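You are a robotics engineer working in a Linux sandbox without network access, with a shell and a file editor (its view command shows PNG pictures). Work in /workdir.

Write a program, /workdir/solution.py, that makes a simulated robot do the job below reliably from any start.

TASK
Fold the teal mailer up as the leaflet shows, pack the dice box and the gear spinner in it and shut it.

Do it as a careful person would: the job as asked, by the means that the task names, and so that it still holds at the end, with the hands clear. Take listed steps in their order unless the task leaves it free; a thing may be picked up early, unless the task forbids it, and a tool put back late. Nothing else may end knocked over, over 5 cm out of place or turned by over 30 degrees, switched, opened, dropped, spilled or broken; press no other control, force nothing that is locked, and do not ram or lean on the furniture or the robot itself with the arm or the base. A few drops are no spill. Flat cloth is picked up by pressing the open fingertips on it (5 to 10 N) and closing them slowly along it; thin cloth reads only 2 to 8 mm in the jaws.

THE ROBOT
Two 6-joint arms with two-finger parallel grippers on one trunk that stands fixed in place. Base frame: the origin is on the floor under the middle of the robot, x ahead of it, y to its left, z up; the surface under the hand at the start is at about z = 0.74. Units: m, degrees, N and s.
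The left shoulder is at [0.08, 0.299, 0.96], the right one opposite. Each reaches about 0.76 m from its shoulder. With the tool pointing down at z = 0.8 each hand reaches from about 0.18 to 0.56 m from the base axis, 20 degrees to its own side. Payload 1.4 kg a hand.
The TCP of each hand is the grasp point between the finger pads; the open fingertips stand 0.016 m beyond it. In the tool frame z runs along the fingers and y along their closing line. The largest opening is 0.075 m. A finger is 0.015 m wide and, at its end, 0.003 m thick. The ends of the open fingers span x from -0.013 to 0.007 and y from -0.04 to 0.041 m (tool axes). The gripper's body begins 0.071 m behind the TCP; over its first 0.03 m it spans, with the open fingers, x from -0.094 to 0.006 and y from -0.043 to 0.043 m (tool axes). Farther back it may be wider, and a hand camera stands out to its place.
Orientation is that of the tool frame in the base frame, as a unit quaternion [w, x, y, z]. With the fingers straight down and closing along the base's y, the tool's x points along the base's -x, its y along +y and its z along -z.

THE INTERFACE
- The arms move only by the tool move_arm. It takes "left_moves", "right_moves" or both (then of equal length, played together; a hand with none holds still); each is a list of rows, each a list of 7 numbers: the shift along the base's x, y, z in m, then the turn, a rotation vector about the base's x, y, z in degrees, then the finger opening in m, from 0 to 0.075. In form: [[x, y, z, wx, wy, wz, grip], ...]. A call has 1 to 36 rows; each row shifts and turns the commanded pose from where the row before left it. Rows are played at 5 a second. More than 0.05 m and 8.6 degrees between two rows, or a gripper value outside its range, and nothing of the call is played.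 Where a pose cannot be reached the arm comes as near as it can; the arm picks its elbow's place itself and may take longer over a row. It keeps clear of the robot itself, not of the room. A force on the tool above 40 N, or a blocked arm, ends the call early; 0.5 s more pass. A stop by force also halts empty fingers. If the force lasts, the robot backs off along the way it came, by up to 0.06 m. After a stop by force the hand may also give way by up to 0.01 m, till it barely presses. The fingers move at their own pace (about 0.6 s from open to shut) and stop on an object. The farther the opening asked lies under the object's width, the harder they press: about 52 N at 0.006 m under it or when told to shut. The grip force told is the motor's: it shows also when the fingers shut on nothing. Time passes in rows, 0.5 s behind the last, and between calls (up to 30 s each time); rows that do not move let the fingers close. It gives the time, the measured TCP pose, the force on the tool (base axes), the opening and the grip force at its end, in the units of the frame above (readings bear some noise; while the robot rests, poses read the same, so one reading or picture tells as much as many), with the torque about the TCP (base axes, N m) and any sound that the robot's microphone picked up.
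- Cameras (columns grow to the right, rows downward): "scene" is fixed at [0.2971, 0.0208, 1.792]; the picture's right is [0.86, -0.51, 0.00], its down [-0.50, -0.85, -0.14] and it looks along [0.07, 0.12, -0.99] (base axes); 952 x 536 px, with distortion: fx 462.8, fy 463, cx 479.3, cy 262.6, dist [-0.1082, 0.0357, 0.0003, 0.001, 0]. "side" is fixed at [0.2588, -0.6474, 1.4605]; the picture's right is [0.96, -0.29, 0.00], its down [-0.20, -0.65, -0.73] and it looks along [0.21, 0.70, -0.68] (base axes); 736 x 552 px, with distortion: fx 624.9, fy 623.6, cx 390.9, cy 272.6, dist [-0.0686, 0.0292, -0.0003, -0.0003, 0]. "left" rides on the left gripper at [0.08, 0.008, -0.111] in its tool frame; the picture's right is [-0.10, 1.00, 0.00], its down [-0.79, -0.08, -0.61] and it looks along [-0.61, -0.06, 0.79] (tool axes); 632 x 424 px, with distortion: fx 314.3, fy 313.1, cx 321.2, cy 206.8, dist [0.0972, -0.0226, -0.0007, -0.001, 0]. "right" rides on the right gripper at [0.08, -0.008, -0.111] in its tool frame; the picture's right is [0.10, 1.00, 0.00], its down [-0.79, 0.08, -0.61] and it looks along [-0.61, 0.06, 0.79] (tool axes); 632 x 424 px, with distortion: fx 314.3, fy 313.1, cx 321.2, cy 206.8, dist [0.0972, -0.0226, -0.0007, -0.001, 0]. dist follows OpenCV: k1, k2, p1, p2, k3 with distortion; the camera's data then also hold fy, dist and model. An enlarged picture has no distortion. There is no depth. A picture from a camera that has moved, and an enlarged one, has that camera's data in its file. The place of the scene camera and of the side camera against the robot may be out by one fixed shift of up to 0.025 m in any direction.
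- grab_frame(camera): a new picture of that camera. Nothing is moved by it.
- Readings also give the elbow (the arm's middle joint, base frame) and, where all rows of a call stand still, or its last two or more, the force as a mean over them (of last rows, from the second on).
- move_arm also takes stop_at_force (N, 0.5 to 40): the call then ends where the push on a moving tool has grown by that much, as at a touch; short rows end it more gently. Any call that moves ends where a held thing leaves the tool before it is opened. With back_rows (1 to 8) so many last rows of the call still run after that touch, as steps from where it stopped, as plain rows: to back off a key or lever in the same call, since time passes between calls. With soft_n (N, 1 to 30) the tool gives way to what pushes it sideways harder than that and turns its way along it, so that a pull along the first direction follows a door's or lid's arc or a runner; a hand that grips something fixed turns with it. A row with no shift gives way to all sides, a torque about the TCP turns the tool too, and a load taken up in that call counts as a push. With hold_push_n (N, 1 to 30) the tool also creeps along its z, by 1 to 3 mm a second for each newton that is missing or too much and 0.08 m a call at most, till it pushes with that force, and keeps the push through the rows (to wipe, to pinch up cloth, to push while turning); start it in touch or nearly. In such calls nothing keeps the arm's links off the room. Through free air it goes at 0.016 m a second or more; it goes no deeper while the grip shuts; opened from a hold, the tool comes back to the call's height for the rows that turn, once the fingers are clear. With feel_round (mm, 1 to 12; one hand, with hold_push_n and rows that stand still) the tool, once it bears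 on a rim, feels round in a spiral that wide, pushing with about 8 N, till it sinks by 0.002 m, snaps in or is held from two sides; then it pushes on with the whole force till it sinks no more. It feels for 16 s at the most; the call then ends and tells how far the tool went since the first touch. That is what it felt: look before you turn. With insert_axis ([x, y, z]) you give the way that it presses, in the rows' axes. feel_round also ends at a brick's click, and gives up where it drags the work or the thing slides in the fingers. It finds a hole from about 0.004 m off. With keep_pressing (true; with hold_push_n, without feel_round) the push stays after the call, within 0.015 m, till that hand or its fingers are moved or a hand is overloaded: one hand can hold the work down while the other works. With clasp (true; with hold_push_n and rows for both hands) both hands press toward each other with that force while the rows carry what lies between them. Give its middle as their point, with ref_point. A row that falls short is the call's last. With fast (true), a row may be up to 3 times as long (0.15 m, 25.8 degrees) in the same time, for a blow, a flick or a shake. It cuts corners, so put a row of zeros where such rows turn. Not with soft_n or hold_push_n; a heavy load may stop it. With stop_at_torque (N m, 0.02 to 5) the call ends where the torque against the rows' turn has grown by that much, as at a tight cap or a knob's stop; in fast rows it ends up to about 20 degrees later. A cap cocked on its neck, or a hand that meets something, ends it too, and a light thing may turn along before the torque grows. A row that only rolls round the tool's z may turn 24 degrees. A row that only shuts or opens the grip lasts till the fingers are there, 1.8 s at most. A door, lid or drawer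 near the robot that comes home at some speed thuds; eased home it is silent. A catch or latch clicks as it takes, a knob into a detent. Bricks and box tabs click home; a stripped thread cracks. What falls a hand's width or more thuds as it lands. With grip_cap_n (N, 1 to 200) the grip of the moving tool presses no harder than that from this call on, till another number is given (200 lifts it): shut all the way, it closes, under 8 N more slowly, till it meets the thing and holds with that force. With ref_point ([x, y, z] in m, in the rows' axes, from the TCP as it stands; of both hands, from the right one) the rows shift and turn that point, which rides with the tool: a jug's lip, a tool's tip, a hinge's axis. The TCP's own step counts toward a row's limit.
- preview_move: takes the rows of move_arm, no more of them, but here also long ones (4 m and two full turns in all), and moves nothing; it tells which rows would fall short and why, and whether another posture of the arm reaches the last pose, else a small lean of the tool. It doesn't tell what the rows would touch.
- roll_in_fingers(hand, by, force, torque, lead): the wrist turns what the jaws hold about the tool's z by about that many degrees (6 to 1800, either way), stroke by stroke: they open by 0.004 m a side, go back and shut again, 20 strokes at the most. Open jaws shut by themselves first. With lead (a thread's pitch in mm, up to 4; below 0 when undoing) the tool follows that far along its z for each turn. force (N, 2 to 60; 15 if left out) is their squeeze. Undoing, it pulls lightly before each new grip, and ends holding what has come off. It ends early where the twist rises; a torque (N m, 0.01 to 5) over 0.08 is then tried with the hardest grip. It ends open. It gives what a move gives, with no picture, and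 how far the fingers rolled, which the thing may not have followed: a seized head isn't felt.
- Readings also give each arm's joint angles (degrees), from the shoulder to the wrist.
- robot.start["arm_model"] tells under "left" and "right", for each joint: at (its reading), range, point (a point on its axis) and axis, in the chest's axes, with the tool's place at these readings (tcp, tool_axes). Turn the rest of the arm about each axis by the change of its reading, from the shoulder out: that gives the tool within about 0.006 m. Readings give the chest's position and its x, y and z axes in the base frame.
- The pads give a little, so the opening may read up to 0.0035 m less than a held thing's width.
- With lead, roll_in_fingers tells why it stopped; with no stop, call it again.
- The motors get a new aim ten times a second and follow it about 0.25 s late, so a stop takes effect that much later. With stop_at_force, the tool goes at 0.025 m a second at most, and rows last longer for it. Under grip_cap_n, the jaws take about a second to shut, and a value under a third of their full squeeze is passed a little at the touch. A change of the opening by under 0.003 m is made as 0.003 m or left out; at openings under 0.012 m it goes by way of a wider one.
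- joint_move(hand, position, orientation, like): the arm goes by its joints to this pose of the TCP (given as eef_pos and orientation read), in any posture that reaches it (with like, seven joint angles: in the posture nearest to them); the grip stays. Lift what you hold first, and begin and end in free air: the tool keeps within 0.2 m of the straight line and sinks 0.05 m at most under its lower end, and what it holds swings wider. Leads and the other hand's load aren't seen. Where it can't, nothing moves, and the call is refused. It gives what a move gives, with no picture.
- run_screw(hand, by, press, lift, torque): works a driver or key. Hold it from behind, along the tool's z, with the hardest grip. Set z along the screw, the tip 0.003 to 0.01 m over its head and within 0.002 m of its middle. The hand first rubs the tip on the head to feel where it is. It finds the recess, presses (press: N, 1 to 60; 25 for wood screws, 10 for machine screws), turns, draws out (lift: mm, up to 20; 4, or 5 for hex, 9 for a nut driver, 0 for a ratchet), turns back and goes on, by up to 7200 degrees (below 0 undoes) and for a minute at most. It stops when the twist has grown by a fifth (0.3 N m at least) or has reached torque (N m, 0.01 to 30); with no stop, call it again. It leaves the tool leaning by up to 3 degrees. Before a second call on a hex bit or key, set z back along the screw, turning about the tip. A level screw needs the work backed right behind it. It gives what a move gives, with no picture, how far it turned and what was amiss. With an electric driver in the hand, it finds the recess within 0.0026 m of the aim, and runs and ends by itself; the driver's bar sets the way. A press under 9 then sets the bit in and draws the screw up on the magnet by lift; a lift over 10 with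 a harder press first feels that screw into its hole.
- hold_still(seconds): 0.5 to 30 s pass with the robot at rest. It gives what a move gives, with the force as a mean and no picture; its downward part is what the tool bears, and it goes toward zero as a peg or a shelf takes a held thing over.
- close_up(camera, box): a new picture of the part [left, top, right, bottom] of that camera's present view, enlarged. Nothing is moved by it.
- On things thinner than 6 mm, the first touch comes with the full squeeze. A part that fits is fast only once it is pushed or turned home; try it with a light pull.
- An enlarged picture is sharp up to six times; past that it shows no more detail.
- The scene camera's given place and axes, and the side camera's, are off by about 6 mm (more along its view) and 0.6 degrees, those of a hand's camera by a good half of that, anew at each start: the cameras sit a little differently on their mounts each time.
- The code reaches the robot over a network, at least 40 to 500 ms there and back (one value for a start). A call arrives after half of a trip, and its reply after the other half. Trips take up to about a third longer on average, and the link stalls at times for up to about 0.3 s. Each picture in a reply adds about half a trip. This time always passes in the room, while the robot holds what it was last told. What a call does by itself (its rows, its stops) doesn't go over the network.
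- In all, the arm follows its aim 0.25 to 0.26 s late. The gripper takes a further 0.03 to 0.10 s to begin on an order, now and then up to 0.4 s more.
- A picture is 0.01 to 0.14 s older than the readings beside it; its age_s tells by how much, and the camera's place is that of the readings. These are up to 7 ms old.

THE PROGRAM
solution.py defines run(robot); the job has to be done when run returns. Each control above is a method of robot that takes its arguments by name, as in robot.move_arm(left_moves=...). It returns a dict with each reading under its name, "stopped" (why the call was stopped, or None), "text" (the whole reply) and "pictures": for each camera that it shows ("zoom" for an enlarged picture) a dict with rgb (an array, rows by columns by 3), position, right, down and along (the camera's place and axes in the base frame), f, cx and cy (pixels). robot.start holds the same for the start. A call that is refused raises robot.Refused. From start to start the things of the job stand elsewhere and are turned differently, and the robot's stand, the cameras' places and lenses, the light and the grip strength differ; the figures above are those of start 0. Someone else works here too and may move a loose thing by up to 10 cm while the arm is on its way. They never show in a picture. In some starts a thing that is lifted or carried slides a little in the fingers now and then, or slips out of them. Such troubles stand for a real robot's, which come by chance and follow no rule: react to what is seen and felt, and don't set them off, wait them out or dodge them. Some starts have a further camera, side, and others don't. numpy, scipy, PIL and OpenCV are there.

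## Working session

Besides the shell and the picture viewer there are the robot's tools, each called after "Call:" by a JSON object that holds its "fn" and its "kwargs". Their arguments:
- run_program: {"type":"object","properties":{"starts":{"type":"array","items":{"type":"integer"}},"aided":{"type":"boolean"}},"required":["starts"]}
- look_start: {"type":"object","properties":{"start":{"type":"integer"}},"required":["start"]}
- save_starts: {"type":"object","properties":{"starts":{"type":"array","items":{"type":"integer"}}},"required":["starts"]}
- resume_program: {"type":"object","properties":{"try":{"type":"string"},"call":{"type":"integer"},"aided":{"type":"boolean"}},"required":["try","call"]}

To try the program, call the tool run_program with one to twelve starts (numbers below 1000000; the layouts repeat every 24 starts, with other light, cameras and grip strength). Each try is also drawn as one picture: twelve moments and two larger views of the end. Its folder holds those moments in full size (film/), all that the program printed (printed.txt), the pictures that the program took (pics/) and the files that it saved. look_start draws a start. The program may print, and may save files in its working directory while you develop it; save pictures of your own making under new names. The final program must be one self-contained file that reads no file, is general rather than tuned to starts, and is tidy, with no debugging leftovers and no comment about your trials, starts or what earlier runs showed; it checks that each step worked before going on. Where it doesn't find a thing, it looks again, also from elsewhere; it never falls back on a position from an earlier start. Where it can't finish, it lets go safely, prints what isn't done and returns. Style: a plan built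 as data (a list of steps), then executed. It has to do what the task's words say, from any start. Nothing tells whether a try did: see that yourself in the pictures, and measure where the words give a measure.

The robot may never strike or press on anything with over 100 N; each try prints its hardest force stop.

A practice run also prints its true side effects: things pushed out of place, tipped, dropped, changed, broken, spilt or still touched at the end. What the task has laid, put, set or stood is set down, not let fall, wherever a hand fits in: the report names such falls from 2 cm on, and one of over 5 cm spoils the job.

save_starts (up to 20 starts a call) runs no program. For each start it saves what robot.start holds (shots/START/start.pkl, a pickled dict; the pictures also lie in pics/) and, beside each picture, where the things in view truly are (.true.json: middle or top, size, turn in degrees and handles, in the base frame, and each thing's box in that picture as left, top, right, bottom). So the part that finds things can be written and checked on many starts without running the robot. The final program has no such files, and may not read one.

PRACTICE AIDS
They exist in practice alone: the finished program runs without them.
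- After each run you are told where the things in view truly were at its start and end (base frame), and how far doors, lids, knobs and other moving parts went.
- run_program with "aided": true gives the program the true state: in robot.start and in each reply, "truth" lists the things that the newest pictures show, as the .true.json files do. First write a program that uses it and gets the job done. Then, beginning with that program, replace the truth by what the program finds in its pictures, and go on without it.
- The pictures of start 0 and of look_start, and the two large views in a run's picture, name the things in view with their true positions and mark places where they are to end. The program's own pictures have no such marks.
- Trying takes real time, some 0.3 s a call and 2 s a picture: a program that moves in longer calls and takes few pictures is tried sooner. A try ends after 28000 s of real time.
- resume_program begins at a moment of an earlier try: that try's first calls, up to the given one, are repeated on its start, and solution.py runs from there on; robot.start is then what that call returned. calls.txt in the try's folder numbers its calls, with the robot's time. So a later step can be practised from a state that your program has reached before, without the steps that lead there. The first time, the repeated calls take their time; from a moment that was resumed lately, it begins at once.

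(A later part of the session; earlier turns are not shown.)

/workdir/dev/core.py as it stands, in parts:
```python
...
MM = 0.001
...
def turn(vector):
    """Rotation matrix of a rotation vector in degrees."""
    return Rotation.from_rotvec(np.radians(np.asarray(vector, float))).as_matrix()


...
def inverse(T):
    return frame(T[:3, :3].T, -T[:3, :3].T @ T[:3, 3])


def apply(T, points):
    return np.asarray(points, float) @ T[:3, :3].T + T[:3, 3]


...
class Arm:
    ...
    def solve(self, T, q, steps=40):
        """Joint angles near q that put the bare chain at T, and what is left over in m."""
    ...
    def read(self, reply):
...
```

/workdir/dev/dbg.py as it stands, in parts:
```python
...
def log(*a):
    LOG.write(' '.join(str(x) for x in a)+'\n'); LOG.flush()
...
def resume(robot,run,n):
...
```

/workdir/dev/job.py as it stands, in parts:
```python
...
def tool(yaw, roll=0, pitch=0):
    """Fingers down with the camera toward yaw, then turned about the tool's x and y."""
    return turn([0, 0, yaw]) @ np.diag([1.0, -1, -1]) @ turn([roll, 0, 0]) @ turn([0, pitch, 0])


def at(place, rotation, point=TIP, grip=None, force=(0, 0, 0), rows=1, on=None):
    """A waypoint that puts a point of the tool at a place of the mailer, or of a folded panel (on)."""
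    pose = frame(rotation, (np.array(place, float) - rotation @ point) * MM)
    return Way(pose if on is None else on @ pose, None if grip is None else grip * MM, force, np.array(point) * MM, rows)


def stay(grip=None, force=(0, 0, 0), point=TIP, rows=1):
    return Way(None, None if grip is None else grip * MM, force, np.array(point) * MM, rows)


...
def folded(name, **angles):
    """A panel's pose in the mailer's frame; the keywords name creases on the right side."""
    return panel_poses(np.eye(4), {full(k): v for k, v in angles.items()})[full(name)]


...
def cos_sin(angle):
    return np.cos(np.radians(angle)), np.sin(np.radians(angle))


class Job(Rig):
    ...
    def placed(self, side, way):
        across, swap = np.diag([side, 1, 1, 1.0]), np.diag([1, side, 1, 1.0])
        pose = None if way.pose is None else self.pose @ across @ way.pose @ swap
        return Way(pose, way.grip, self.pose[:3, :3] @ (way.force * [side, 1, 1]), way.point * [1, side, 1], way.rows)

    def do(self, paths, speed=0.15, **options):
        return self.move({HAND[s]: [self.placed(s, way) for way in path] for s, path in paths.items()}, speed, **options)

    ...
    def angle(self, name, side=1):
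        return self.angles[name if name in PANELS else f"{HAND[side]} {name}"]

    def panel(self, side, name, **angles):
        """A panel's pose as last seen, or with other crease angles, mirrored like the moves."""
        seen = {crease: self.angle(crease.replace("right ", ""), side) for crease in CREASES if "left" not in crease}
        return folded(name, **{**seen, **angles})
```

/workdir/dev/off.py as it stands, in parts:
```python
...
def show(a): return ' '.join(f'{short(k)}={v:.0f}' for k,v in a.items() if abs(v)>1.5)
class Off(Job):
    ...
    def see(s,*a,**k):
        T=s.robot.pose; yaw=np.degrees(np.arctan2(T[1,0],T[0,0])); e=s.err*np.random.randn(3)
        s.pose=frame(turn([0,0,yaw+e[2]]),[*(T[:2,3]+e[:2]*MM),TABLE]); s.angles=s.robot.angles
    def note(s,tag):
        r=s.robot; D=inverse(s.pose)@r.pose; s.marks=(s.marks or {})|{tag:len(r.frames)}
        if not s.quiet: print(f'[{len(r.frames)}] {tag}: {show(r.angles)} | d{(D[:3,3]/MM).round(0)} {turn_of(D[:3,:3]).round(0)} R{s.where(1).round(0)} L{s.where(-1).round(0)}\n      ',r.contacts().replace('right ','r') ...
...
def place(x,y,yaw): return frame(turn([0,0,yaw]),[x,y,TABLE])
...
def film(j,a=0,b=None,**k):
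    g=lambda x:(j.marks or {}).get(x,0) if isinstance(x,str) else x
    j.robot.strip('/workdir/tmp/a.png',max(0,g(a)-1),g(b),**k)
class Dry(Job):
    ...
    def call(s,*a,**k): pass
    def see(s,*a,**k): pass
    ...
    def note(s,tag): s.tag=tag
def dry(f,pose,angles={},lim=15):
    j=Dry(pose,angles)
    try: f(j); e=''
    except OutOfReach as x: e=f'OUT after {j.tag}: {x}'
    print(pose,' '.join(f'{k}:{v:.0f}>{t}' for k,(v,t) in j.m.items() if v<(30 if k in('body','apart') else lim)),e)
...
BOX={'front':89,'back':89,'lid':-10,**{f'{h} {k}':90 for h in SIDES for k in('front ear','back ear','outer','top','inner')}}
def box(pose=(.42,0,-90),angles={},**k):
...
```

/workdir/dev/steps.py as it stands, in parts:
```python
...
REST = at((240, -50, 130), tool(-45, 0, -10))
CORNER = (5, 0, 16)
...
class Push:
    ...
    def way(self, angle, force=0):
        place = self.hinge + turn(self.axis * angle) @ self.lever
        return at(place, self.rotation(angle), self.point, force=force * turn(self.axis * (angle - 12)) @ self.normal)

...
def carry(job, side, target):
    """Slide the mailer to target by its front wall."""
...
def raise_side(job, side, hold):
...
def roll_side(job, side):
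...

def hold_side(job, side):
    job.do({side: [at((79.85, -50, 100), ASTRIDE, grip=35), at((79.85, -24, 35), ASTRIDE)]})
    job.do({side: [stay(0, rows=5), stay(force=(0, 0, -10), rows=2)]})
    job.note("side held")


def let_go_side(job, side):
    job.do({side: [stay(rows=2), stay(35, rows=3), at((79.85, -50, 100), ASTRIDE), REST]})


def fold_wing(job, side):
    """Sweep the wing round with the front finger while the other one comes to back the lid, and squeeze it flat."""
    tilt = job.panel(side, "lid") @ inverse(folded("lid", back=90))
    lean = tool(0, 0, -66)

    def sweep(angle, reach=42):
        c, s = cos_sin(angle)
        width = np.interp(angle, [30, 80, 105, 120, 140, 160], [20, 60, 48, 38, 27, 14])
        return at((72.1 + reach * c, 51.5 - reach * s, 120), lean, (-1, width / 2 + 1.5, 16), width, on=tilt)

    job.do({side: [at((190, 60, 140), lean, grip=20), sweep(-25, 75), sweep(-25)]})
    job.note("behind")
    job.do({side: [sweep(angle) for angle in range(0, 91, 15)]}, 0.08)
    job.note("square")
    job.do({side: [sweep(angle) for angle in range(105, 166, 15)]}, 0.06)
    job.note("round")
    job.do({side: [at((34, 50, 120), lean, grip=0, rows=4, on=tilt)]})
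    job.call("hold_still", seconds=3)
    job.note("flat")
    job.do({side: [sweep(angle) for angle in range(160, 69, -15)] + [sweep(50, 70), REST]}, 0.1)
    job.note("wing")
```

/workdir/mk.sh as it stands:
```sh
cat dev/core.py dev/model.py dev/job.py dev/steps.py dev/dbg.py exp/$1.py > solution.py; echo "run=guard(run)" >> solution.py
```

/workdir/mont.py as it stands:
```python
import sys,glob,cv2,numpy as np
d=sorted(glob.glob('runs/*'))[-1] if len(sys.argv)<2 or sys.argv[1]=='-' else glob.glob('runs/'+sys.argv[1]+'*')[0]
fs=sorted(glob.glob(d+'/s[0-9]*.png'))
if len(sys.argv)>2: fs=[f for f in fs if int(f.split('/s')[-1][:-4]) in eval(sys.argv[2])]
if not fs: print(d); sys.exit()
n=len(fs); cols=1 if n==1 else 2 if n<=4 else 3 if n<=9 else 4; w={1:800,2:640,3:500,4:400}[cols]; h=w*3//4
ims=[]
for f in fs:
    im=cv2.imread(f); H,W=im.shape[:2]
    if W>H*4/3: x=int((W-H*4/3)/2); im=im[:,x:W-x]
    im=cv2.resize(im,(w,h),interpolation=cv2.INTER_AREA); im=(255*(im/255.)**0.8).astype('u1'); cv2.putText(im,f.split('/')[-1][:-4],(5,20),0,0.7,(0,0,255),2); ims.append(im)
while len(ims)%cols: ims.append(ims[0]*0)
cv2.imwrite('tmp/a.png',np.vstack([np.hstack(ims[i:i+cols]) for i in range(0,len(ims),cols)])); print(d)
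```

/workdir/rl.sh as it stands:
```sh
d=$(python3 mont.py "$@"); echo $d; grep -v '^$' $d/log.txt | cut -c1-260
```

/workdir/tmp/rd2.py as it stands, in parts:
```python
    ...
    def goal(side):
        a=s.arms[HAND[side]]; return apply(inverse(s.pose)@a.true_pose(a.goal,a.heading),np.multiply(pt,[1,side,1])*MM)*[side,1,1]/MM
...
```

View /workdir/tmp/a.png

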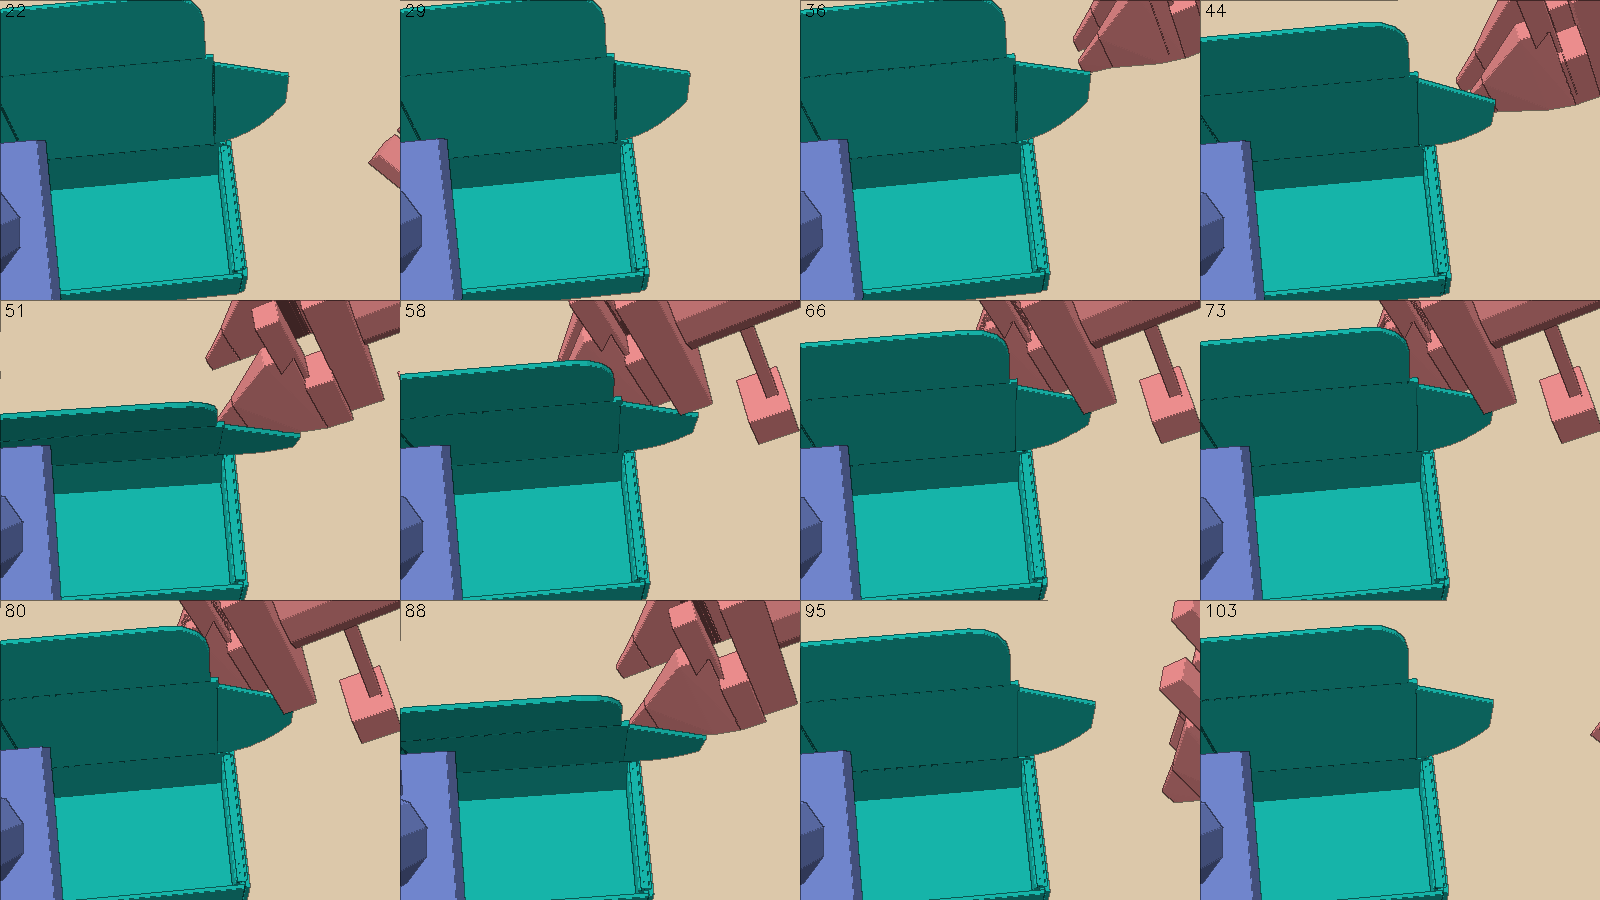

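```bash
cd /workdir; python3 - <<'E'
s=open('/workdir/dev/steps.py').read()
s=s[:s.index('def fold_wing')]+'''def twist_wing(job, side):
    """Take the wing by its faces and turn it about its crease."""
    def grip(angle, out=0, **more):
        return at((100 + 0.75 * out, 170 + 0.65 * out, 1.35), turn([-90, 0, 0]) @ tool(0, 0, -50), on=job.panel(side, "wing", wing=angle), **more)

    now = job.angle("wing", side)
    job.do({side: [grip(now, 90, grip=40), grip(now, 40)]})
    job.do({side: [grip(now), stay(0, rows=5)]}, 0.08)
    job.note("gripped")
    job.do({side: [grip(angle) for angle in np.linspace(now, 125, 8)[1:]]})
    job.note("twisted")
    job.do({side: [grip(angle) for angle in (105, 85, 68)] + [stay(35, rows=3), grip(68, 60)]})
    job.note("let go")


def flatten_wing(job, side):
    """Sweep the wing on with the front finger while the other one comes to back the lid, and squeeze it flat."""
    tilt = job.panel(side, "lid") @ inverse(folded("lid", back=90))
    lean = tool(0, 0, -70)

    def sweep(angle, reach=40, force=0):
        c, s = cos_sin(angle)
        width = np.interp(angle, [60, 85, 105, 120, 140, 160], [40, 58, 48, 38, 27, 14])
        return at((72.1 + reach * c, 51.5 - reach * s, 118), lean, (-1, width / 2 + 1.5, 16), width, (-force, 0, 0), on=tilt)

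    job.do({side: [sweep(45, 90), sweep(35, 45)]})
    job.note("behind")
    job.do({side: [sweep(angle, force=1.5) for angle in range(60, 166, 15)]}, 0.06)
    job.note("round")
    job.do({side: [at((34, 50, 118), lean, grip=0, rows=4, on=tilt)]})
    job.call("hold_still", seconds=3)
    job.note("flat")
    job.do({side: [sweep(angle) for angle in range(160, 69, -15)] + [sweep(45, 80), REST]}, 0.1)
    job.note("wing")
'''
open('/workdir/dev/steps.py','w').write(s)
E
cat > tmp/t1.py <<'E'
exec(open('/workdir/dev/off.py').read())
def f(j): hold_side(j,-1); twist_wing(j,1); flatten_wing(j,1); let_go_side(j,-1)
for x in(.40,.42): dry(f,(x,0,-90),BOX)
j=box((.41,0,-90))
f(j); film(j,'gripped','flat',n=12,eyes=((.05,-.15,.5),),at=(.04,.02,.1))
E
python3 tmp/t1.py | cut -c1-250
```

```text
(0.4, 0, -90) apart:-2>gripped/L.wrist4~R.cam r4:7>side held 
(0.42, 0, -90) apart:-2>gripped/L.wrist4~R.cam r4:2>side held 
[23] side held: lid=-8 tuck=-0 lw=-0 rw=-0 | d[5. 0. 1.] [ 0. -1. -0.] R[239. -51. 129.] L[ 76. -23.  32.]
       
[47] gripped: lid=-10 tuck=-0 lw=-0 rw=-1 | d[ 9. -1.  2.] [-0. -2. -0.] R[100.  62. 119.] L[ 72. -24.  30.]
       R.m0~rwing:27.6 R.m1~rwing:26.5 R.p0~rwing:31.0 R.p1~rwing:24.0
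   APART -2 L.wrist4~R.cam
[71] twisted: lid=-11 tuck=-0 lw=-0 rw=124 | d[ 6. -5.  3.] [-0. -2. -1.] R[ 64.  40. 123.] L[ 75. -27.  28.]
       R.m0~rwing:40.8 R.m1~rwing:40.5 R.p0~rwing:45.1 R.p1~rwing:26.2
   APART 21 L.wrist4~R.cam
[88] let go: lid=-7 tuck=-0 lw=-0 rw=62 | d[ 6. -7.  2.] [-0. -1. -1.] R[ 99.   4. 173.] L[ 75. -29.  27.]
       R.m0~rwing:31.2 R.m1~rwing:29.2 R.p0~rwing:32.4 R.p1~rwing:25.6
[103] behind: lid=-6 tuck=-0 lw=-0 rw=62 | d[ 6. -9.  2.] [-0. -1. -1.] R[107.  59. 118.] L[ 75. -30.  26.]
       
[115] round: lid=-11 tuck=-0 lw=-0 rw=137 | d[-17.   0.  -0.] [-0. -0.  4.] R[ 42.  64. 119.] L[ 95. -27.  25.]
       R.m0~lid:5.0 R.p0~rwing:8.8
[137] flat: lid=-11 tuck=-0 lw=-0 rw=176 | d[-20.  -2.  -0.] [-0. -0.  4.] R[ 45.  67. 117.] L[ 99. -29.  24.]
       R.m0~lid:40.8 R.m0~rwing:18.9 R.p0~lid:36.9 R.p0~rwing:44.2
[160] wing: lid=-5 tuck=-0 lw=-0 rw=95 | d[  1. -14.   1.] [-0. -0. -1.] R[240. -50. 130.] L[ 79. -35.  23.]
       R.p0~rwing:5.3
```

```bash
cd /workdir; python3 - <<'E'
s=open('/workdir/dev/steps.py').read()
s=s.replace('''    now = job.angle("wing", side)
''','''    now = job.angle("wing", side) + 15
''').replace("np.linspace(now, 125, 8)","np.linspace(now, 112, 7)").replace("(105, 85, 68)] + [stay(35, rows=3), grip(68, 60)]","(95, 78, 62)] + [stay(35, rows=3), grip(62, 60)]")
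s+='''

def twist_tuck(job, side, lean=50, most=125, back=-25):
    def grip(lid, tuck, out=0, **more):
        c, s = cos_sin(lean)
        return at((30 + s * out, 243 + c * out, 1.35), turn([-90, 0, 0]) @ tool(0, 0, -lean), on=job.panel(side, "tuck", lid=lid, tuck=tuck), **more)

    lid, now = job.angle("lid"), job.angle("tuck") + 15
    job.do({side: [grip(lid, now, 100, grip=45), grip(lid, now, 45)]})
    job.do({side: [grip(lid, now), stay(0, rows=5)]}, 0.08)
    job.note("gripped")
    job.do({side: [grip(*angles) for angles in np.linspace((lid, now), (back, most), 8)[1:]]})
    job.note("twisted")
    job.do({side: [grip(*angles) for angles in np.linspace((back, most), (-5, 0.55 * most), 4)[1:]] + [stay(35, rows=3), grip(-5, 0.55 * most, 60), REST]})
    job.note("tuck")
'''
open('/workdir/dev/steps.py','w').write(s)
E
cat > tmp/t1.py <<'E'
exec(open('/workdir/dev/off.py').read())
def f(j): hold_side(j,-1); twist_wing(j,1); flatten_wing(j,1); let_go_side(j,-1)
for x in(.40,.42): dry(f,(x,0,-90),BOX)
for lean in(20,35,50,65,80):
  for back in(-10,-30):
    def f(j): hold_side(j,-1); twist_tuck(j,1,lean,125,back)
    print(lean,back,end=' '); dry(f,(.41,0,-90),BOX)
E
python3 tmp/t1.py | cut -c1-250
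```

```text
(0.4, 0, -90)  
(0.42, 0, -90)  
20 -10 (0.41, 0, -90) r4:0>side held OUT after side held: the right hand cannot reach [ 0.472 -0.071  1.039]
20 -30 (0.41, 0, -90) r4:0>side held OUT after side held: the right hand cannot reach [ 0.472 -0.071  1.039]
35 -10 (0.41, 0, -90) r4:3>gripped OUT after gripped: the right hand cannot reach [ 0.438 -0.04   0.902]
35 -30 (0.41, 0, -90) r4:7>gripped OUT after gripped: the right hand cannot reach [ 0.469 -0.04   0.891]
50 -10 (0.41, 0, -90) r4:-0>gripped OUT after gripped: the right hand cannot reach [ 0.441 -0.043  0.902]
50 -30 (0.41, 0, -90) r4:4>gripped OUT after gripped: the right hand cannot reach [ 0.472 -0.043  0.891]
65 -10 (0.41, 0, -90) r4:-0>gripped OUT after gripped: the right hand cannot reach [ 0.445 -0.045  0.902]
65 -30 (0.41, 0, -90) r4:4>gripped OUT after gripped: the right hand cannot reach [ 0.475 -0.045  0.89 ]
80 -10 (0.41, 0, -90) r4:2>gripped r5:8>side held OUT after gripped: the right hand cannot reach [ 0.449 -0.046  0.901]
80 -30 (0.41, 0, -90) r4:1>gripped r5:8>side held OUT after gripped: the right hand cannot reach [ 0.481 -0.046  0.885]
```

```bash
cd /workdir; cat > tmp/t2.py <<'E'
exec(open('/workdir/dev/off.py').read())
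j=Dry((.41,0,-90),BOX); a=j.arms['right']; print(np.degrees(a.limits).round())
for cam in(0,180):
  for lean in(30,45,60,75,90):
    out=[]; q=a.goal.copy()
    for lid,t in((0,10),(-10,45),(-20,80),(-25,100),(-30,120),(-10,120)):
        R=turn([-90,0,0])@tool(0,0,-lean)@turn([0,0,cam])
        T=j.placed(1,at((40,243,1.35),R,on=folded('tuck',back=89,lid=lid,tuck=t))).pose
        q,e=a.solve(T,q,200); m=np.degrees(np.minimum(q-a.limits[:,0],a.limits[:,1]-q))
        out.append(f'{"X" if e>.002 else ""}j{m.argmin()+1}:{m.min():.0f}')
    print(cam,lean,*out,np.degrees(q).round())
E
python3 tmp/t2.py
```

```text
[[-148.  173.]
 [ -88.  118.]
 [   2.  175.]
 [ -88.   88.]
 [   2.  178.]
 [-118.  118.]]
0 30 j4:38 j6:56 j3:41 j4:24 Xj4:0 Xj3:0 [  43.   60.  175.  -88.  101. -103.]
0 45 j5:51 j6:53 j3:36 j4:18 Xj4:0 Xj3:0 [  34.   59.  175.  -88.   77. -101.]
0 60 j5:35 j5:42 j3:37 j4:15 Xj4:0 Xj4:0 [  24.   58.  160.  -88.   53. -100.]
0 75 j5:20 j5:24 j5:28 j4:14 Xj4:0 Xj4:0 [  17.   57.  140.  -88.   32. -101.]
0 90 j5:9 j5:10 j5:10 j4:8 j4:5 Xj4:0 [  12.   52.  128.  -88.   12. -109.]
180 30 j6:7 j6:9 j6:16 j4:20 Xj4:0 Xj4:0 [ 27.  55. 174. -88.  85.  82.]
180 45 j6:9 j6:12 j6:18 j4:19 Xj4:0 Xj4:0 [ 19.  58. 147. -88.  63.  83.]
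180 60 j6:7 j6:12 j6:18 j4:21 j4:4 Xj4:0 [ 13.  56. 131. -88.  43.  84.]
180 75 Xj6:0 j6:5 j6:15 j6:21 j4:12 Xj4:0 [ 11.  55. 119. -88.  25.  82.]
180 90 Xj6:0 Xj6:0 Xj6:0 j5:8 j5:7 j5:8 [ 10.  53. 108. -72.  10.  71.]
```

```bash
cd /workdir; python3 - <<'E'
s=open('/workdir/dev/steps.py').read()
a=s.index('def hold_side'); b=s.index('def twist_wing')
s=s[:a]+'''def side_grip(out=0, **more):
    return at((79.85, -14 - 0.7 * out, 42 + 0.7 * out), tool(-90, 0, -42), **more)


def hold_side(job, side):
    job.do({side: [side_grip(90, grip=35), side_grip(40), side_grip()]})
    job.do({side: [stay(0, rows=5), stay(force=(0, 0, -13), rows=2)]})
    job.note("side held")


def let_go_side(job, side):
    job.do({side: [stay(rows=2), stay(35, rows=3), side_grip(90), REST]})


'''+s[b:]
s=s[:s.index('def twist_tuck')]+'''def twist_tuck(job, side):
    def grip(lid, tuck, out=0, **more):
        return at((35 + 0.77 * out, 243 + 0.64 * out, 1.35), turn([-90, 0, 0]) @ tool(0, 0, -50), on=job.panel(side, "tuck", lid=lid, tuck=tuck), **more)

    lid, now = job.angle("lid"), job.angle("tuck") + 15
    job.do({side: [grip(lid, now, 100, grip=45), grip(lid, now, 45)]})
    job.do({side: [grip(lid, now), stay(0, rows=5)]}, 0.08)
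    job.note("gripped")
    job.do({side: [grip(*angles) for angles in np.linspace((lid, now), (-48, 115), 8)[1:]]})
    job.call("hold_still", seconds=5)
    job.note("twisted")
    job.do({side: [grip(*angles) for angles in np.linspace((-48, 115), (10, 57), 5)[1:]] + [stay(35, rows=3), grip(5, 60, 70), REST]})
    job.note("tuck")


def close_lid(job, side):
    def astride(lid, tuck, near, width, roll, force):
        spot = apply(job.panel(side, "tuck", lid=lid, tuck=tuck), np.array([20, 212.1 + near, 0]) * MM) / MM
        return at(spot, turn([roll, 0, 0]) @ tool(0, 0, -25), (3, width / 2 + 1, 16), width, (0, -0.15 * force, -force))

    lid, tuck = job.angle("lid"), job.angle("tuck")
    start = astride(lid, tuck - 40, 20, 40, 0, 0)
    job.do({side: [at((60, 20, 250), tool(0, 0, -25), grip=40), start]})
    job.note("above")
    for step in ((lid + 8, tuck + 12, 18, 40, 0, 3), (15, 78, 18, 30, 0, 4), (28, 80, 20, 28, 0, 4), (40, 90, 24, 30, 0, 3), (48, 105, 26, 32, 4, 3), (54, 120, 27, 32, 8, 3), (62, 120, 27, 36, 12, 3), (69, 112, 27, 44, 12, 3)):
        job.do({side: [astride(*step)]}, 0.05)
        job.note(f"lid{step[0]:.0f}")
'''
open('/workdir/dev/steps.py','w').write(s)
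E
cat > tmp/t1.py <<'E'
exec(open('/workdir/dev/off.py').read())
def f(j): hold_side(j,-1); twist_wing(j,1); flatten_wing(j,1); twist_tuck(j,1); let_go_side(j,-1)
for x in(.40,.42): dry(f,(x,0,-90),BOX)
def f(j): raise_side(j,1,lambda:hold_side(j,-1)); roll_side(j,1)
for x in(.40,.42): dry(f,(x,0,-90),{**BOX,'right inner':10})
W={'left wing':95,'right wing':95}
for x in(.40,.42): dry(lambda j:close_lid(j,1),(x,0,-90),{**BOX,**W,'lid':-5,'tuck':60})
j=box((.41,0,-90),W)
hold_side(j,-1); twist_tuck(j,1); let_go_side(j,-1); j.see(); close_lid(j,1); film(j,'above',None,n=12,eyes=((-.5,-.1,.2),),at=(0,0,.11))
E
python3 tmp/t1.py | cut -c1-250
```

```text
(0.4, 0, -90) body:-2>tuck apart:21>gripped/L.wrist4~R.cam r3:11>twisted 
(0.42, 0, -90) body:9>tuck apart:22>gripped/L.wrist4~R.cam r3:14>twisted 
(0.4, 0, -90) body:-2>0 
(0.42, 0, -90) body:9>0 
(0.4, 0, -90) r4:12>0 
(0.42, 0, -90) r3:12>0 r4:-0>0 
   BODY margin 3
[25] side held: lid=-8 tuck=-0 lw=95 rw=95 | d[3. 0. 1.] [-0. -0. -0.] R[239. -51. 129.] L[ 77. -13.  40.]
       
[50] gripped: lid=-10 tuck=14 lw=94 rw=95 | d[ 3. -2. -0.] [ 0. -0. -1.] R[ 34.  68. 188.] L[ 77. -15.  37.]
       L.m2~lwing:4.6 R.m0~tuck:30.1 R.m1~tuck:30.6 R.p0~tuck:30.2 R.p1~tuck:37.1
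[92] twisted: lid=-26 tuck=99 lw=94 rw=101 | d[-8.  9. -0.] [0. 0. 3.] R[ 17.  89. 158.] L[ 88. -10.  34.]
       R.m0~tuck:31.2 R.m1~tuck:42.2 R.p0~tuck:47.8 R.p1~rwing:28.1 R.p1~tuck:35.5
[118] tuck: lid=-10 tuck=49 lw=92 rw=96 | d[-0. -5. -0.] [ 0. -0. -1.] R[241. -50. 129.] L[ 81. -21.  31.]
       L.m2~lwing:20.6 R.m0~tuck:29.2 R.m1~tuck:26.7 R.p0~tuck:23.9 R.p1~tuck:33.5
   near limit right [ 29.  62.  19.  85.  69. -58.]
   BODY margin 4
[152] above: lid=-9 tuck=49 lw=92 rw=95 | d[-0. -0. -0.] [-0. -0.  0.] R[ 15.  92. 176.] L[239. -49. 130.]
       L.m2~lwing:0.4
[159] lid-1: lid=5 tuck=50 lw=92 rw=95 | d[-0. -3. -0.] [-0. -0. -1.] R[ 20.  58. 170.] L[239. -49. 130.]
       R.p0~tuck:3.9
[166] lid15: lid=29 tuck=51 lw=92 rw=95 | d[-0. -3. -0.] [-0. -0. -1.] R[ 19.  14. 154.] L[239. -49. 130.]
       R.p0~tuck:2.7
[172] lid28: lid=43 tuck=50 lw=92 rw=95 | d[ 0. -3. -0.] [ 0.  0. -1.] R[ 19.  -7. 139.] L[239. -49. 130.]
       R.p0~tuck:2.2
[178] lid40: lid=56 tuck=50 lw=92 rw=95 | d[ 0. -3. -0.] [-0. -0. -1.] R[ 20. -22. 121.] L[239. -49. 130.]
       R.p0~tuck:1.7
[183] lid48: lid=67 tuck=50 lw=92 rw=95 | d[ 1. -0. -0.] [-0. -0. -0.] R[ 20. -29. 103.] L[239. -49. 130.]
       R.p0~tuck:2.0
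[188] lid54: lid=74 tuck=50 lw=92 rw=95 | d[ 1.  7. -0.] [-0. -0.  0.] R[ 22. -28.  91.] L[239. -49. 130.]
       R.p0~tuck:1.9
[193] lid62: lid=79 tuck=50 lw=92 rw=95 | d[ 1.  9. -0.] [-0. -0.  1.] R[ 22. -31.  79.] L[239. -49. 130.]
       R.p0~tuck:1.5
[198] lid69: lid=83 tuck=50 lw=92 rw=95 | d[ 1. 10. -0.] [-0. -0.  1.] R[ 22. -30.  72.] L[239. -49. 130.]
       R.m0~lid:2.1 R.p0~tuck:1.5
```

```bash
cd /workdir; python3 - <<'E'
s=open('/workdir/dev/steps.py').read()
s=s.replace("at((35 + 0.77 * out, 243 + 0.64 * out, 1.35), turn([-90, 0, 0]) @ tool(0, 0, -50)","at((15 + 0.7 * out, 243 + 0.7 * out, 1.35), turn([-90, 0, 0]) @ tool(0, 0, -46)").replace("(10, 57), 5)","(-5, 62), 5)").replace("grip(5, 60, 70)","grip(-5, 62, 70)")
s=s.replace("side_grip(90, grip=35), side_grip(40), side_grip()]","side_grip(65, grip=35), side_grip()]").replace("side_grip(90), REST","side_grip(65), REST")
s=s[:s.index('def close_lid')]+'''def press_side(job, side):
    """Hold the mailer down on the top of a side wall, clear of the lid's way."""
    lean = tool(0, 0, -62)
    job.do({side: [at((120, -5, 95), lean, CORNER, 55), at((81.5, -5, 72), lean, CORNER)]})
    job.do({side: [at((81.5, -5, 64), lean, CORNER), stay(force=(0, 0, -14), point=CORNER, rows=3)]}, 0.05)
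    job.note("side pressed")


def close_lid(job, side):
    def astride(lid, tuck, on_tuck, on_lid=0, near=36):
        flap, top = job.panel(side, "tuck", lid=lid, tuck=tuck), job.panel(side, "lid", lid=lid)
        width = np.interp(tuck, [85, 102, 118], [60, 47, 38])
        lean = turn([max(0, lid + tuck / 2 - 90), 0, 0]) @ tool(0, 0, -25)
        spot = apply(flap, np.array([0, 212.1 + near, 0]) * MM) / MM
        return at(spot, lean, (3, width / 2 + 1, 16), width, on_tuck * flap[:3, 2] + on_lid * top[:3, 2])

    lid, tuck = job.angle("lid"), job.angle("tuck")
    job.do({side: [at((110, 20, 230), tool(0, 0, -25), grip=60), astride(lid, tuck - 35, 0, near=42)]})
    job.note("above")
    for step in ((lid + 5, tuck + 3, 1), (12, 68, 2), (22, 78, 2.5), (30, 90, 3), (36, 102, 3), (42, 114, 3.5, 1), (50, 119, 3.5, 2), (58, 119, 3.5, 2), (65, 116, 3, 2)):
        job.do({side: [astride(*step)]}, 0.05)
        job.note(f"lid{step[0]:.0f}")
'''
open('/workdir/dev/steps.py','w').write(s)
E
cat > tmp/t1.py <<'E'
exec(open('/workdir/dev/off.py').read())
W={'left wing':95,'right wing':95}
def f(j): hold_side(j,-1); twist_tuck(j,1); let_go_side(j,-1)
for x in(.40,.42): dry(f,(x,0,-90),BOX)
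def f(j): press_side(j,-1); close_lid(j,1)
for x in(.40,.42): dry(f,(x,0,-90),{**BOX,**W,'lid':-15,'tuck':60})
j=box((.41,0,-90),W)
hold_side(j,-1); twist_tuck(j,1); let_go_side(j,-1); j.see(); f(j); film(j,'above',None,n=12,eyes=((-.35,-.35,.25),),at=(0,0,.11))
E
python3 tmp/t1.py | cut -c1-250
```

```text
(0.4, 0, -90) body:-4>tuck 
(0.42, 0, -90) body:15>tuck 
(0.4, 0, -90) r4:10>side pressed OUT after side pressed: the right hand cannot reach [ 0.489 -0.027  0.961]
(0.42, 0, -90) r4:1>side pressed OUT after side pressed: the right hand cannot reach [ 0.509 -0.027  0.961]
   BODY margin 7
[24] side held: lid=-8 tuck=-0 lw=95 rw=95 | d[3. 0. 1.] [-0. -0. -0.] R[239. -51. 129.] L[ 78. -13.  40.]
       
[48] gripped: lid=-10 tuck=14 lw=94 rw=95 | d[ 7. -2.  1.] [-0. -1. -1.] R[ 14.  68. 187.] L[ 74. -15.  37.]
       L.m2~lwing:6.4 R.m0~tuck:28.1 R.m1~tuck:31.6 R.p0~tuck:32.1 R.p1~tuck:34.6
[90] twisted: lid=-40 tuck=109 lw=93 rw=94 | d[-1. -2. -0.] [ 0. -0. -0.] R[  7.  95. 146.] L[ 82. -17.  33.]
       R.m0~tuck:30.4 R.m1~tuck:32.9 R.p0~tuck:33.6 R.p1~tuck:36.4
[115] tuck: lid=-11 tuck=56 lw=94 rw=94 | d[ 2. -7.  0.] [-0. -0. -1.] R[241. -50. 129.] L[ 79. -22.  30.]
       L.m2~lwing:7.0 R.m0~tuck:27.4 R.m1~tuck:34.3 R.p0~tuck:23.3 R.p1~tuck:37.3
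   BODY margin 5
[156] side pressed: lid=-7 tuck=56 lw=93 rw=94 | d[  2. -17.  -0.] [-0. -0.  1.] R[243. -43. 129.] L[ 75. -22.  71.]
       L.p0~ltop:20.7Traceback (most recent call last):
  File "/workdir/tmp/t1.py", line 8, in <module>
    hold_side(j,-1); twist_tuck(j,1); let_go_side(j,-1); j.see(); f(j); film(j,'above',None,n=12,eyes=((-.35,-.35,.25),),at=(0,0,.11))
                                                                  ~^^^
  File "/workdir/tmp/t1.py", line 5, in f
    def f(j): press_side(j,-1); close_lid(j,1)
                                ~~~~~~~~~^^^^^
  File "steps", line 415, in close_lid
  File "job", line 54, in do
  File "core", line 440, in move
  File "<string>", line 21, in rows
  File "core", line 393, in rows
offline.OutOfReach: the right hand cannot reach [ 0.489 -0.027  0.963]
```

```bash
cd /workdir; cat > exp/f1.py <<'E'
def run(robot):
    j=resume(robot,'045',341); j.see()
    j.snaps=[('end','scene',(0,0,60),150),('end','side',(0,0,60),150),('round','side',(0,20,90),150)]
    carry(j,-1,place(.41,0,-90)); j.see()
    for side in(1,-1):
        hold_side(j,-side); twist_wing(j,side); flatten_wing(j,side)
        if side==-1: j.note('before tuck'); j.see(); twist_tuck(j,side)
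        let_go_side(j,-side); j.see()
    j.note('end')
    log(show(j.angles))
E
sh mk.sh f1
```

```text
(no output)
```

Call:
{"fn": "resume_program", "kwargs": {"try": "045_start22", "call": 341, "aided": true}}

```text
start 22: the program ran to its end; ended at 624 s after 57 calls; force stops 0; side effects: none; picture: runs/046_start22/film.png
truly, at the start (base frame, m): teal mailer middle [0.38, 0.037, 0.741], turned -85.0 degrees; dice box middle [0.351, -0.26, 0.749], turned 95.0 degrees; teal mailer inside top [0.384, 0.037, 0.743], turned -85.0 degrees; gear spinner middle [0.537, 0.261, 0.748], turned 26.0 degrees; teal mailer right inner wall middle [0.397, -0.143, 0.741], turned to -0.0 degrees (shut 90.0, open 0.0); teal mailer right wall top middle [0.394, -0.11, 0.741], turned to -0.0 degrees (shut 90.0, open 0.0); teal mailer right outer wall middle [0.391, -0.076, 0.741], turned to -0.0 degrees (shut 90.0, open 0.0); teal mailer right front ear middle [0.309, -0.072, 0.741], turned to -0.0 degrees (shut 90.0, open 0.0); teal mailer right back ear middle [0.47, -0.058, 0.741], turned to 0.0 degrees (shut 90.0, open 0.0); teal mailer front wall middle [0.299, 0.03, 0.741], turned to 0.0 degrees (shut 90.0, open 0.0); teal mailer right lid wing middle [0.551, -0.042, 0.741], turned to 0.0 degrees (shut 90.0, open 0.0); teal mailer back wall middle [0.462, 0.045, 0.741], turned to -0.0 degrees (shut 90.0, open 0.0); teal mailer lid middle [0.542, 0.052, 0.741], turned to -0.0 degrees (shut 90.0, open 0.0); teal mailer left inner wall middle [0.364, 0.217, 0.741], turned to -0.0 degrees (shut 90.0, open 0.0); teal mailer left front ear middle [0.291, 0.132, 0.741], turned to -0.0 degrees (shut 90.0, open 0.0); teal mailer left outer wall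 middle [0.37, 0.151, 0.741], turned to -0.0 degrees (shut 90.0, open 0.0)
truly, at the end (base frame, m): teal mailer middle [0.469, -0.033, 0.741], turned -92.0 degrees; dice box middle [0.351, -0.275, 0.749], turned 90.0 degrees; teal mailer inside top [0.473, -0.033, 0.743], turned -92.0 degrees; gear spinner middle [0.537, 0.261, 0.748], turned 26.0 degrees; teal mailer right lid wing middle [0.526, -0.129, 0.852], turned to 5.5 degrees (shut 90.0, open 0.0); teal mailer right wall top middle [0.466, -0.113, 0.802], turned to 93.5 degrees (shut 90.0, open 0.0); teal mailer left wall top middle [0.473, 0.048, 0.803], turned to 80.9 degrees (shut 90.0, open 0.0); teal mailer left lid wing middle [0.514, 0.034, 0.856], turned to 100.6 degrees (shut 90.0, open 0.0); teal mailer right outer wall middle [0.466, -0.116, 0.772], turned to 89.6 degrees (shut 90.0, open 0.0); teal mailer left outer wall middle [0.473, 0.051, 0.772], turned to 89.6 degrees (shut 90.0, open 0.0); teal mailer left inner wall middle [0.473, 0.044, 0.774], turned to 98.4 degrees (shut 90.0, open 0.0); teal mailer right inner wall middle [0.466, -0.109, 0.772], turned to 85.8 degrees (shut 90.0, open 0.0); teal mailer tuck flap middle [0.524, -0.035, 0.917], turned to 62.2 degrees (shut 90.0, open 0.0); teal mailer front wall middle [0.418, -0.03, 0.772], turned to 90.6 degrees (shut 90.0, open 0.0); teal mailer lid middle [0.532, -0.035, 0.851], turned to -13.6 degrees (shut 90.0, open 0.0); teal mailer back wall middle [0.521, -0.035, 0.772], turned to 90.0 degrees (shut 90.0, open 0.0)
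truly, parts that move: teal mailer right inner wall turns from 90 (shut) to 0 (open) degrees: -0 at the start, -0 to 87.2 on the way, 85.8 at the end; teal mailer right wall top turns from 90 (shut) to 0 (open) degrees: -0 at the start, -0 to 94.6 on the way, 93.5 at the end; teal mailer right outer wall turns from 90 (shut) to 0 (open) degrees: -0 at the start, -0 to 90.4 on the way, 89.6 at the end; teal mailer right front ear turns from 90 (shut) to 0 (open) degrees: -0 at the start, -0 to 89.9 on the way, 89.5 at the end; teal mailer right back ear turns from 90 (shut) to 0 (open) degrees: 0 at the start, 0 to 90 on the way, 89.8 at the end; teal mailer front wall turns from 90 (shut) to 0 (open) degrees: 0 at the start, 0 to 91.2 on the way, 90.6 at the end; teal mailer right lid wing turns from 90 (shut) to 0 (open) degrees: 0 at the start, 0 to 6 on the way, 5.5 at the end; teal mailer back wall turns from 90 (shut) to 0 (open) degrees: -0 at the start, -0 to 90 on the way, 90 at the end
```

```bash
cd /workdir; sh rl.sh
```

```text
runs/046_start22
[349] 526s carried: rt=93 | d2,2,0
[355] 532s side held: front=91 back=90 lid=-9 | d19,42,-10 L(104,-53,6) F(2,-1,8) w0
[357] 536s gripped:  | d19,42,-10 R(99,52,119) F(0,-1,0) w0
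[358] 541s twisted:  | d19,42,-10 R(62,37,123) F(4,-2,0) w0
[359] 544s let go:  | d19,42,-10 R(104,8,170) F(-1,2,0) w35
[360] 547s behind:  | d21,49,-5 R(107,57,119) F(1,1,-1) w40
[361] 550s round:  | d21,53,-1 R(30,57,119) F(0,-2,1) w14
snap1 
[364] 555s flat:  | d21,53,-1 R(31,63,122) F(0,2,-1) w0
[365] 560s wing:  | d22,53,-1
[372] 570s side held: ri=87 | d1,1,0 R(82,-16,40) F(1,-3,16) w9
[374] 575s gripped: lw=13 | d1,1,1[(1, 0)] L(97,54,115) F(-1,-2,0) w2
[375] 579s twisted: lw=110 | d1,1,1[(1, 0)] L(62,36,118) F(-4,-3,-1) w2
[376] 583s let go: lw=55 | d1,1,1 L(105,7,167) F(1,2,-1) w35
[377] 586s behind:  | d1,1,1 L(107,57,114) F(1,-4,1) w40
[378] 589s round: lw=164 rt=94 lid=-10 | d1,2,0[(1, 0)] L(32,58,116) F(-1,-3,0) w14
snap2 
[381] 594s flat: lw=172 ri=86 lid=-8 | d1,2,0[(1, 0)]
[382] 599s wing: lid=-9 lw=101 | d1,2,0
[382] 599s before tuck:  | d1,2,0
[388] 605s gripped: tuck=11 lid=-6 | d0,1,0 L(12,62,188) F(-1,-3,0) w2
[390] 614s twisted: tuck=108 lid=-36 back=86 | d0,2,-1[(1, 0)] L(11,98,148) F(-2,-3,3) w2
[391] 619s tuck: back=90 lid=-14 tuck=62 | d0,2,-1
[396] 623s end:  | d0,0,0
snap3 snap4 front=91 back=90 lid=-14 tuck=62 lfe=90 lbe=89 lw=101 lo=90 lt=81 li=98 rfe=90 rbe=90 rw=6 ro=90 rt=94 ri=86
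```

View /workdir/tmp/a.png

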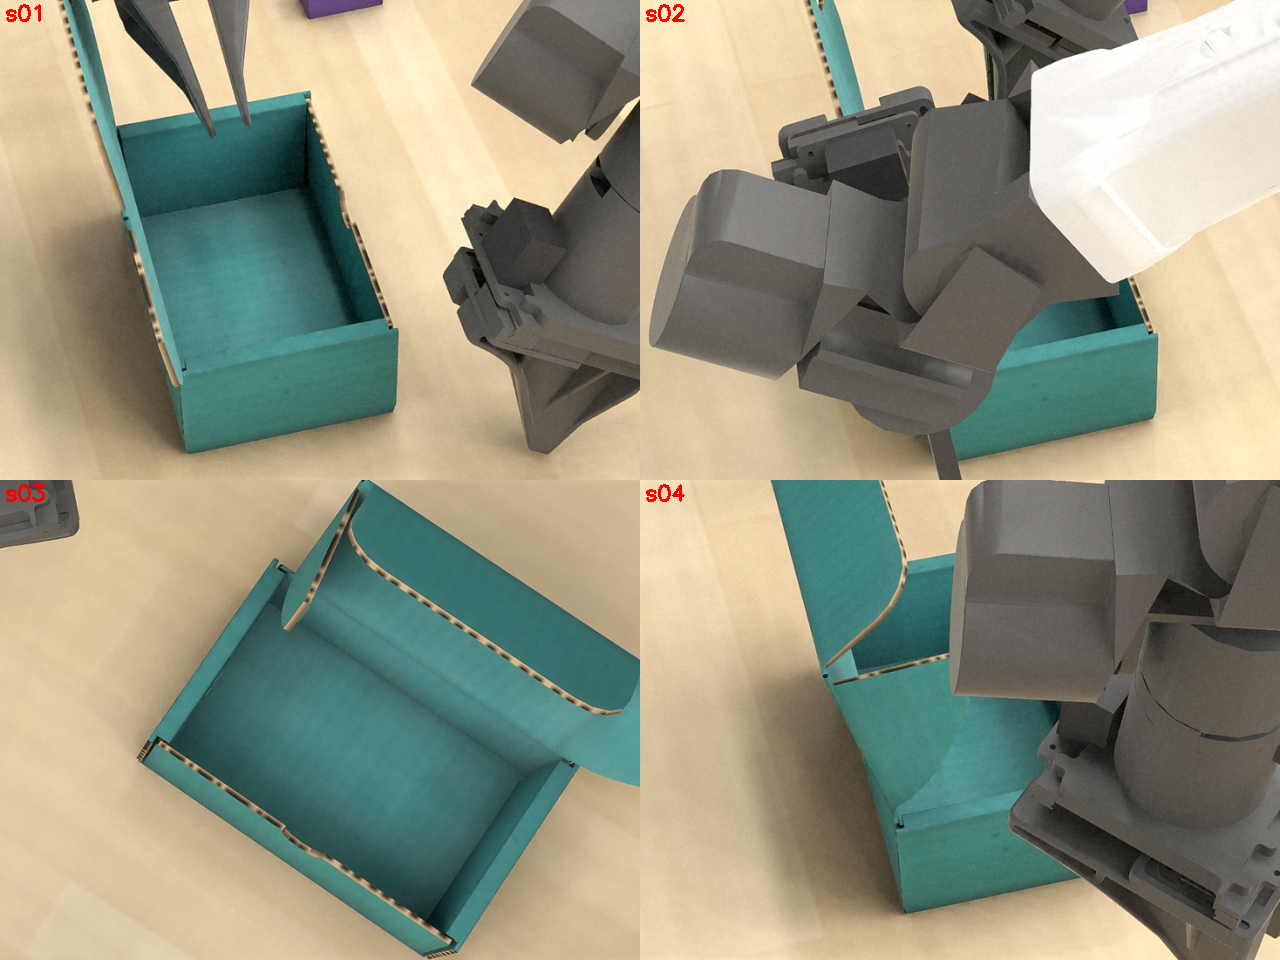

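```bash
cd /workdir; python3 - <<'E'
s=open('/workdir/dev/steps.py').read()
s=s.replace('''    job.do({side: [side_grip(65, grip=35), side_grip()]})
    job.do({side: [stay(0, rows=5), stay(force=(0, 0, -13), rows=2)]})''','''    job.do({side: [side_grip(65, grip=35)]})
    job.do({side: [side_grip(), stay(rows=2), stay(0, rows=5), stay(force=(0, 0, -13), rows=2)]}, 0.1)''')
s=s.replace("lean = turn([max(0, lid + tuck / 2 - 90), 0, 0]) @ tool(0, 0, -25)","lean = turn([max(8, lid + tuck / 2 - 90), 0, 0]) @ tool(0, 0, -40)").replace("at((110, 20, 230), tool(0, 0, -25), grip=60)","at((130, -10, 220), tool(0, 8, -40), grip=60)")
open('/workdir/dev/steps.py','w').write(s)
E
cat > tmp/t1.py <<'E'
exec(open('/workdir/dev/off.py').read())
W={'left wing':100,'right wing':100}
def f(j): press_side(j,-1); close_lid(j,1)
for x in(.39,.41): dry(f,(x,0,-90),{**BOX,**W,'lid':-14,'tuck':62},30)
j=box((.40,0,-90),{**W,'lid':-14,'tuck':62})
f(j); film(j,'above',None,n=12,eyes=((-.35,-.35,.25),),at=(0,0,.11))
E
python3 tmp/t1.py | cut -c1-250
```

```text
(0.39, 0, -90) l5:27>0 
(0.41, 0, -90) l5:26>0 
[22] side pressed: lid=-6 tuck=62 lw=100 rw=100 | d[  2. -17.  -0.] [-0. -0.  1.] R[239. -51. 129.] L[ 75. -22.  71.]
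       L.p0~ltop:23.5
[39] above: lid=-6 tuck=62 lw=100 rw=100 | d[  5. -33.  -0.] [-0. -0. -0.] R[ -5. 100. 205.] L[ 71. -32.  72.]
       L.p0~ltop:21.8
[46] lid-9: lid=-6 tuck=61 lw=100 rw=100 | d[  4. -33.  -0.] [-0. -0. -0.] R[ -2.  65. 183.] L[ 71. -30.  71.]
       L.p0~ltop:16.1
[54] lid12: lid=5 tuck=72 lw=100 rw=100 | d[  4. -34.  -0.] [-0. -0. -1.] R[ -0.  24. 175.] L[ 71. -29.  71.]
       L.p0~ltop:17.3 R.p0~tuck:2.9
[60] lid22: lid=19 tuck=87 lw=100 rw=100 | d[  4. -34.   2.] [-2. -0. -1.] R[ -1.   9. 164.] L[ 71. -25.  71.]
       L.p0~ltop:16.3 R.p0~tuck:6.1
[66] lid30: lid=33 tuck=102 lw=101 rw=99 | d[  4. -33.   2.] [-2. -0. -1.] R[ -3.  -9. 147.] L[ 71. -23.  71.]
       L.m0~ltop:2.6 L.p0~ltop:15.6 L.p0~lwing:2.5 R.p0~tuck:8.5
[71] lid36: lid=54 tuck=102 lw=102 rw=99 | d[14. -7.  2.] [-2. -1. 15.] R[ 13. -13. 118.] L[ 71. -19.  70.]
       L.m0~ltop:4.1 L.p0~ltop:18.4 L.p0~lwing:5.7 R.p0~tuck:9.1
[76] lid42: lid=62 tuck=97 lw=99 rw=99 | d[15. 10.  2.] [-3. -1. 24.] R[ 18.  -8. 103.] L[ 71. -15.  70.]
       L.p0~ltop:18.1 L.p0~lwing:5.4 R.p0~tuck:7.4 front~tuck:2.8
[82] lid50: lid=70 tuck=88 lw=99 rw=99 | d[11. 16. -0.] [-0. -0. 25.] R[ 19. -16.  89.] L[ 71. -18.  69.]
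       L.p0~ltop:15.3 R.m0~lid:3.1 R.p0~tuck:5.7 front~tuck:1.3
[87] lid58: lid=77 tuck=79 lw=99 rw=99 | d[ 8. 18. -0.] [-0. -0. 26.] R[ 17. -20.  79.] L[ 71. -20.  70.]
       L.p0~ltop:17.4 L.p0~lwing:4.4 R.p0~tuck:4.0 front~tuck:1.0
[92] lid65: lid=80 tuck=73 lw=99 rw=99 | d[ 5. 21. -0.] [-0. -0. 28.] R[ 14. -24.  70.] L[ 71. -23.  70.]
       L.p0~ltop:15.1 L.p0~lwing:6.0 R.p0~tuck:3.7 front~tuck:1.8
```

```bash
cd /workdir; sed -i 's/side_grip(65/side_grip(55/g' dev/steps.py; cat > exp/f1.py <<'E'
def run(robot):
    j=resume(robot,'046',349); j.see()
    j.snaps=[('lid22','side',(0,0,80),150),('lid42','side',(0,0,80),150),('lid58','side',(0,0,80),150),('lid65','side',(0,0,80),150)]
    for side in(1,-1):
        hold_side(j,-side); twist_wing(j,side); flatten_wing(j,side)
        if side==-1: j.see(); twist_tuck(j,side)
        let_go_side(j,-side); j.see()
    j.note('ready'); log(show(j.angles))
    press_side(j,1); close_lid(j,-1)
E
sh mk.sh f1
```

```text
(no output)
```

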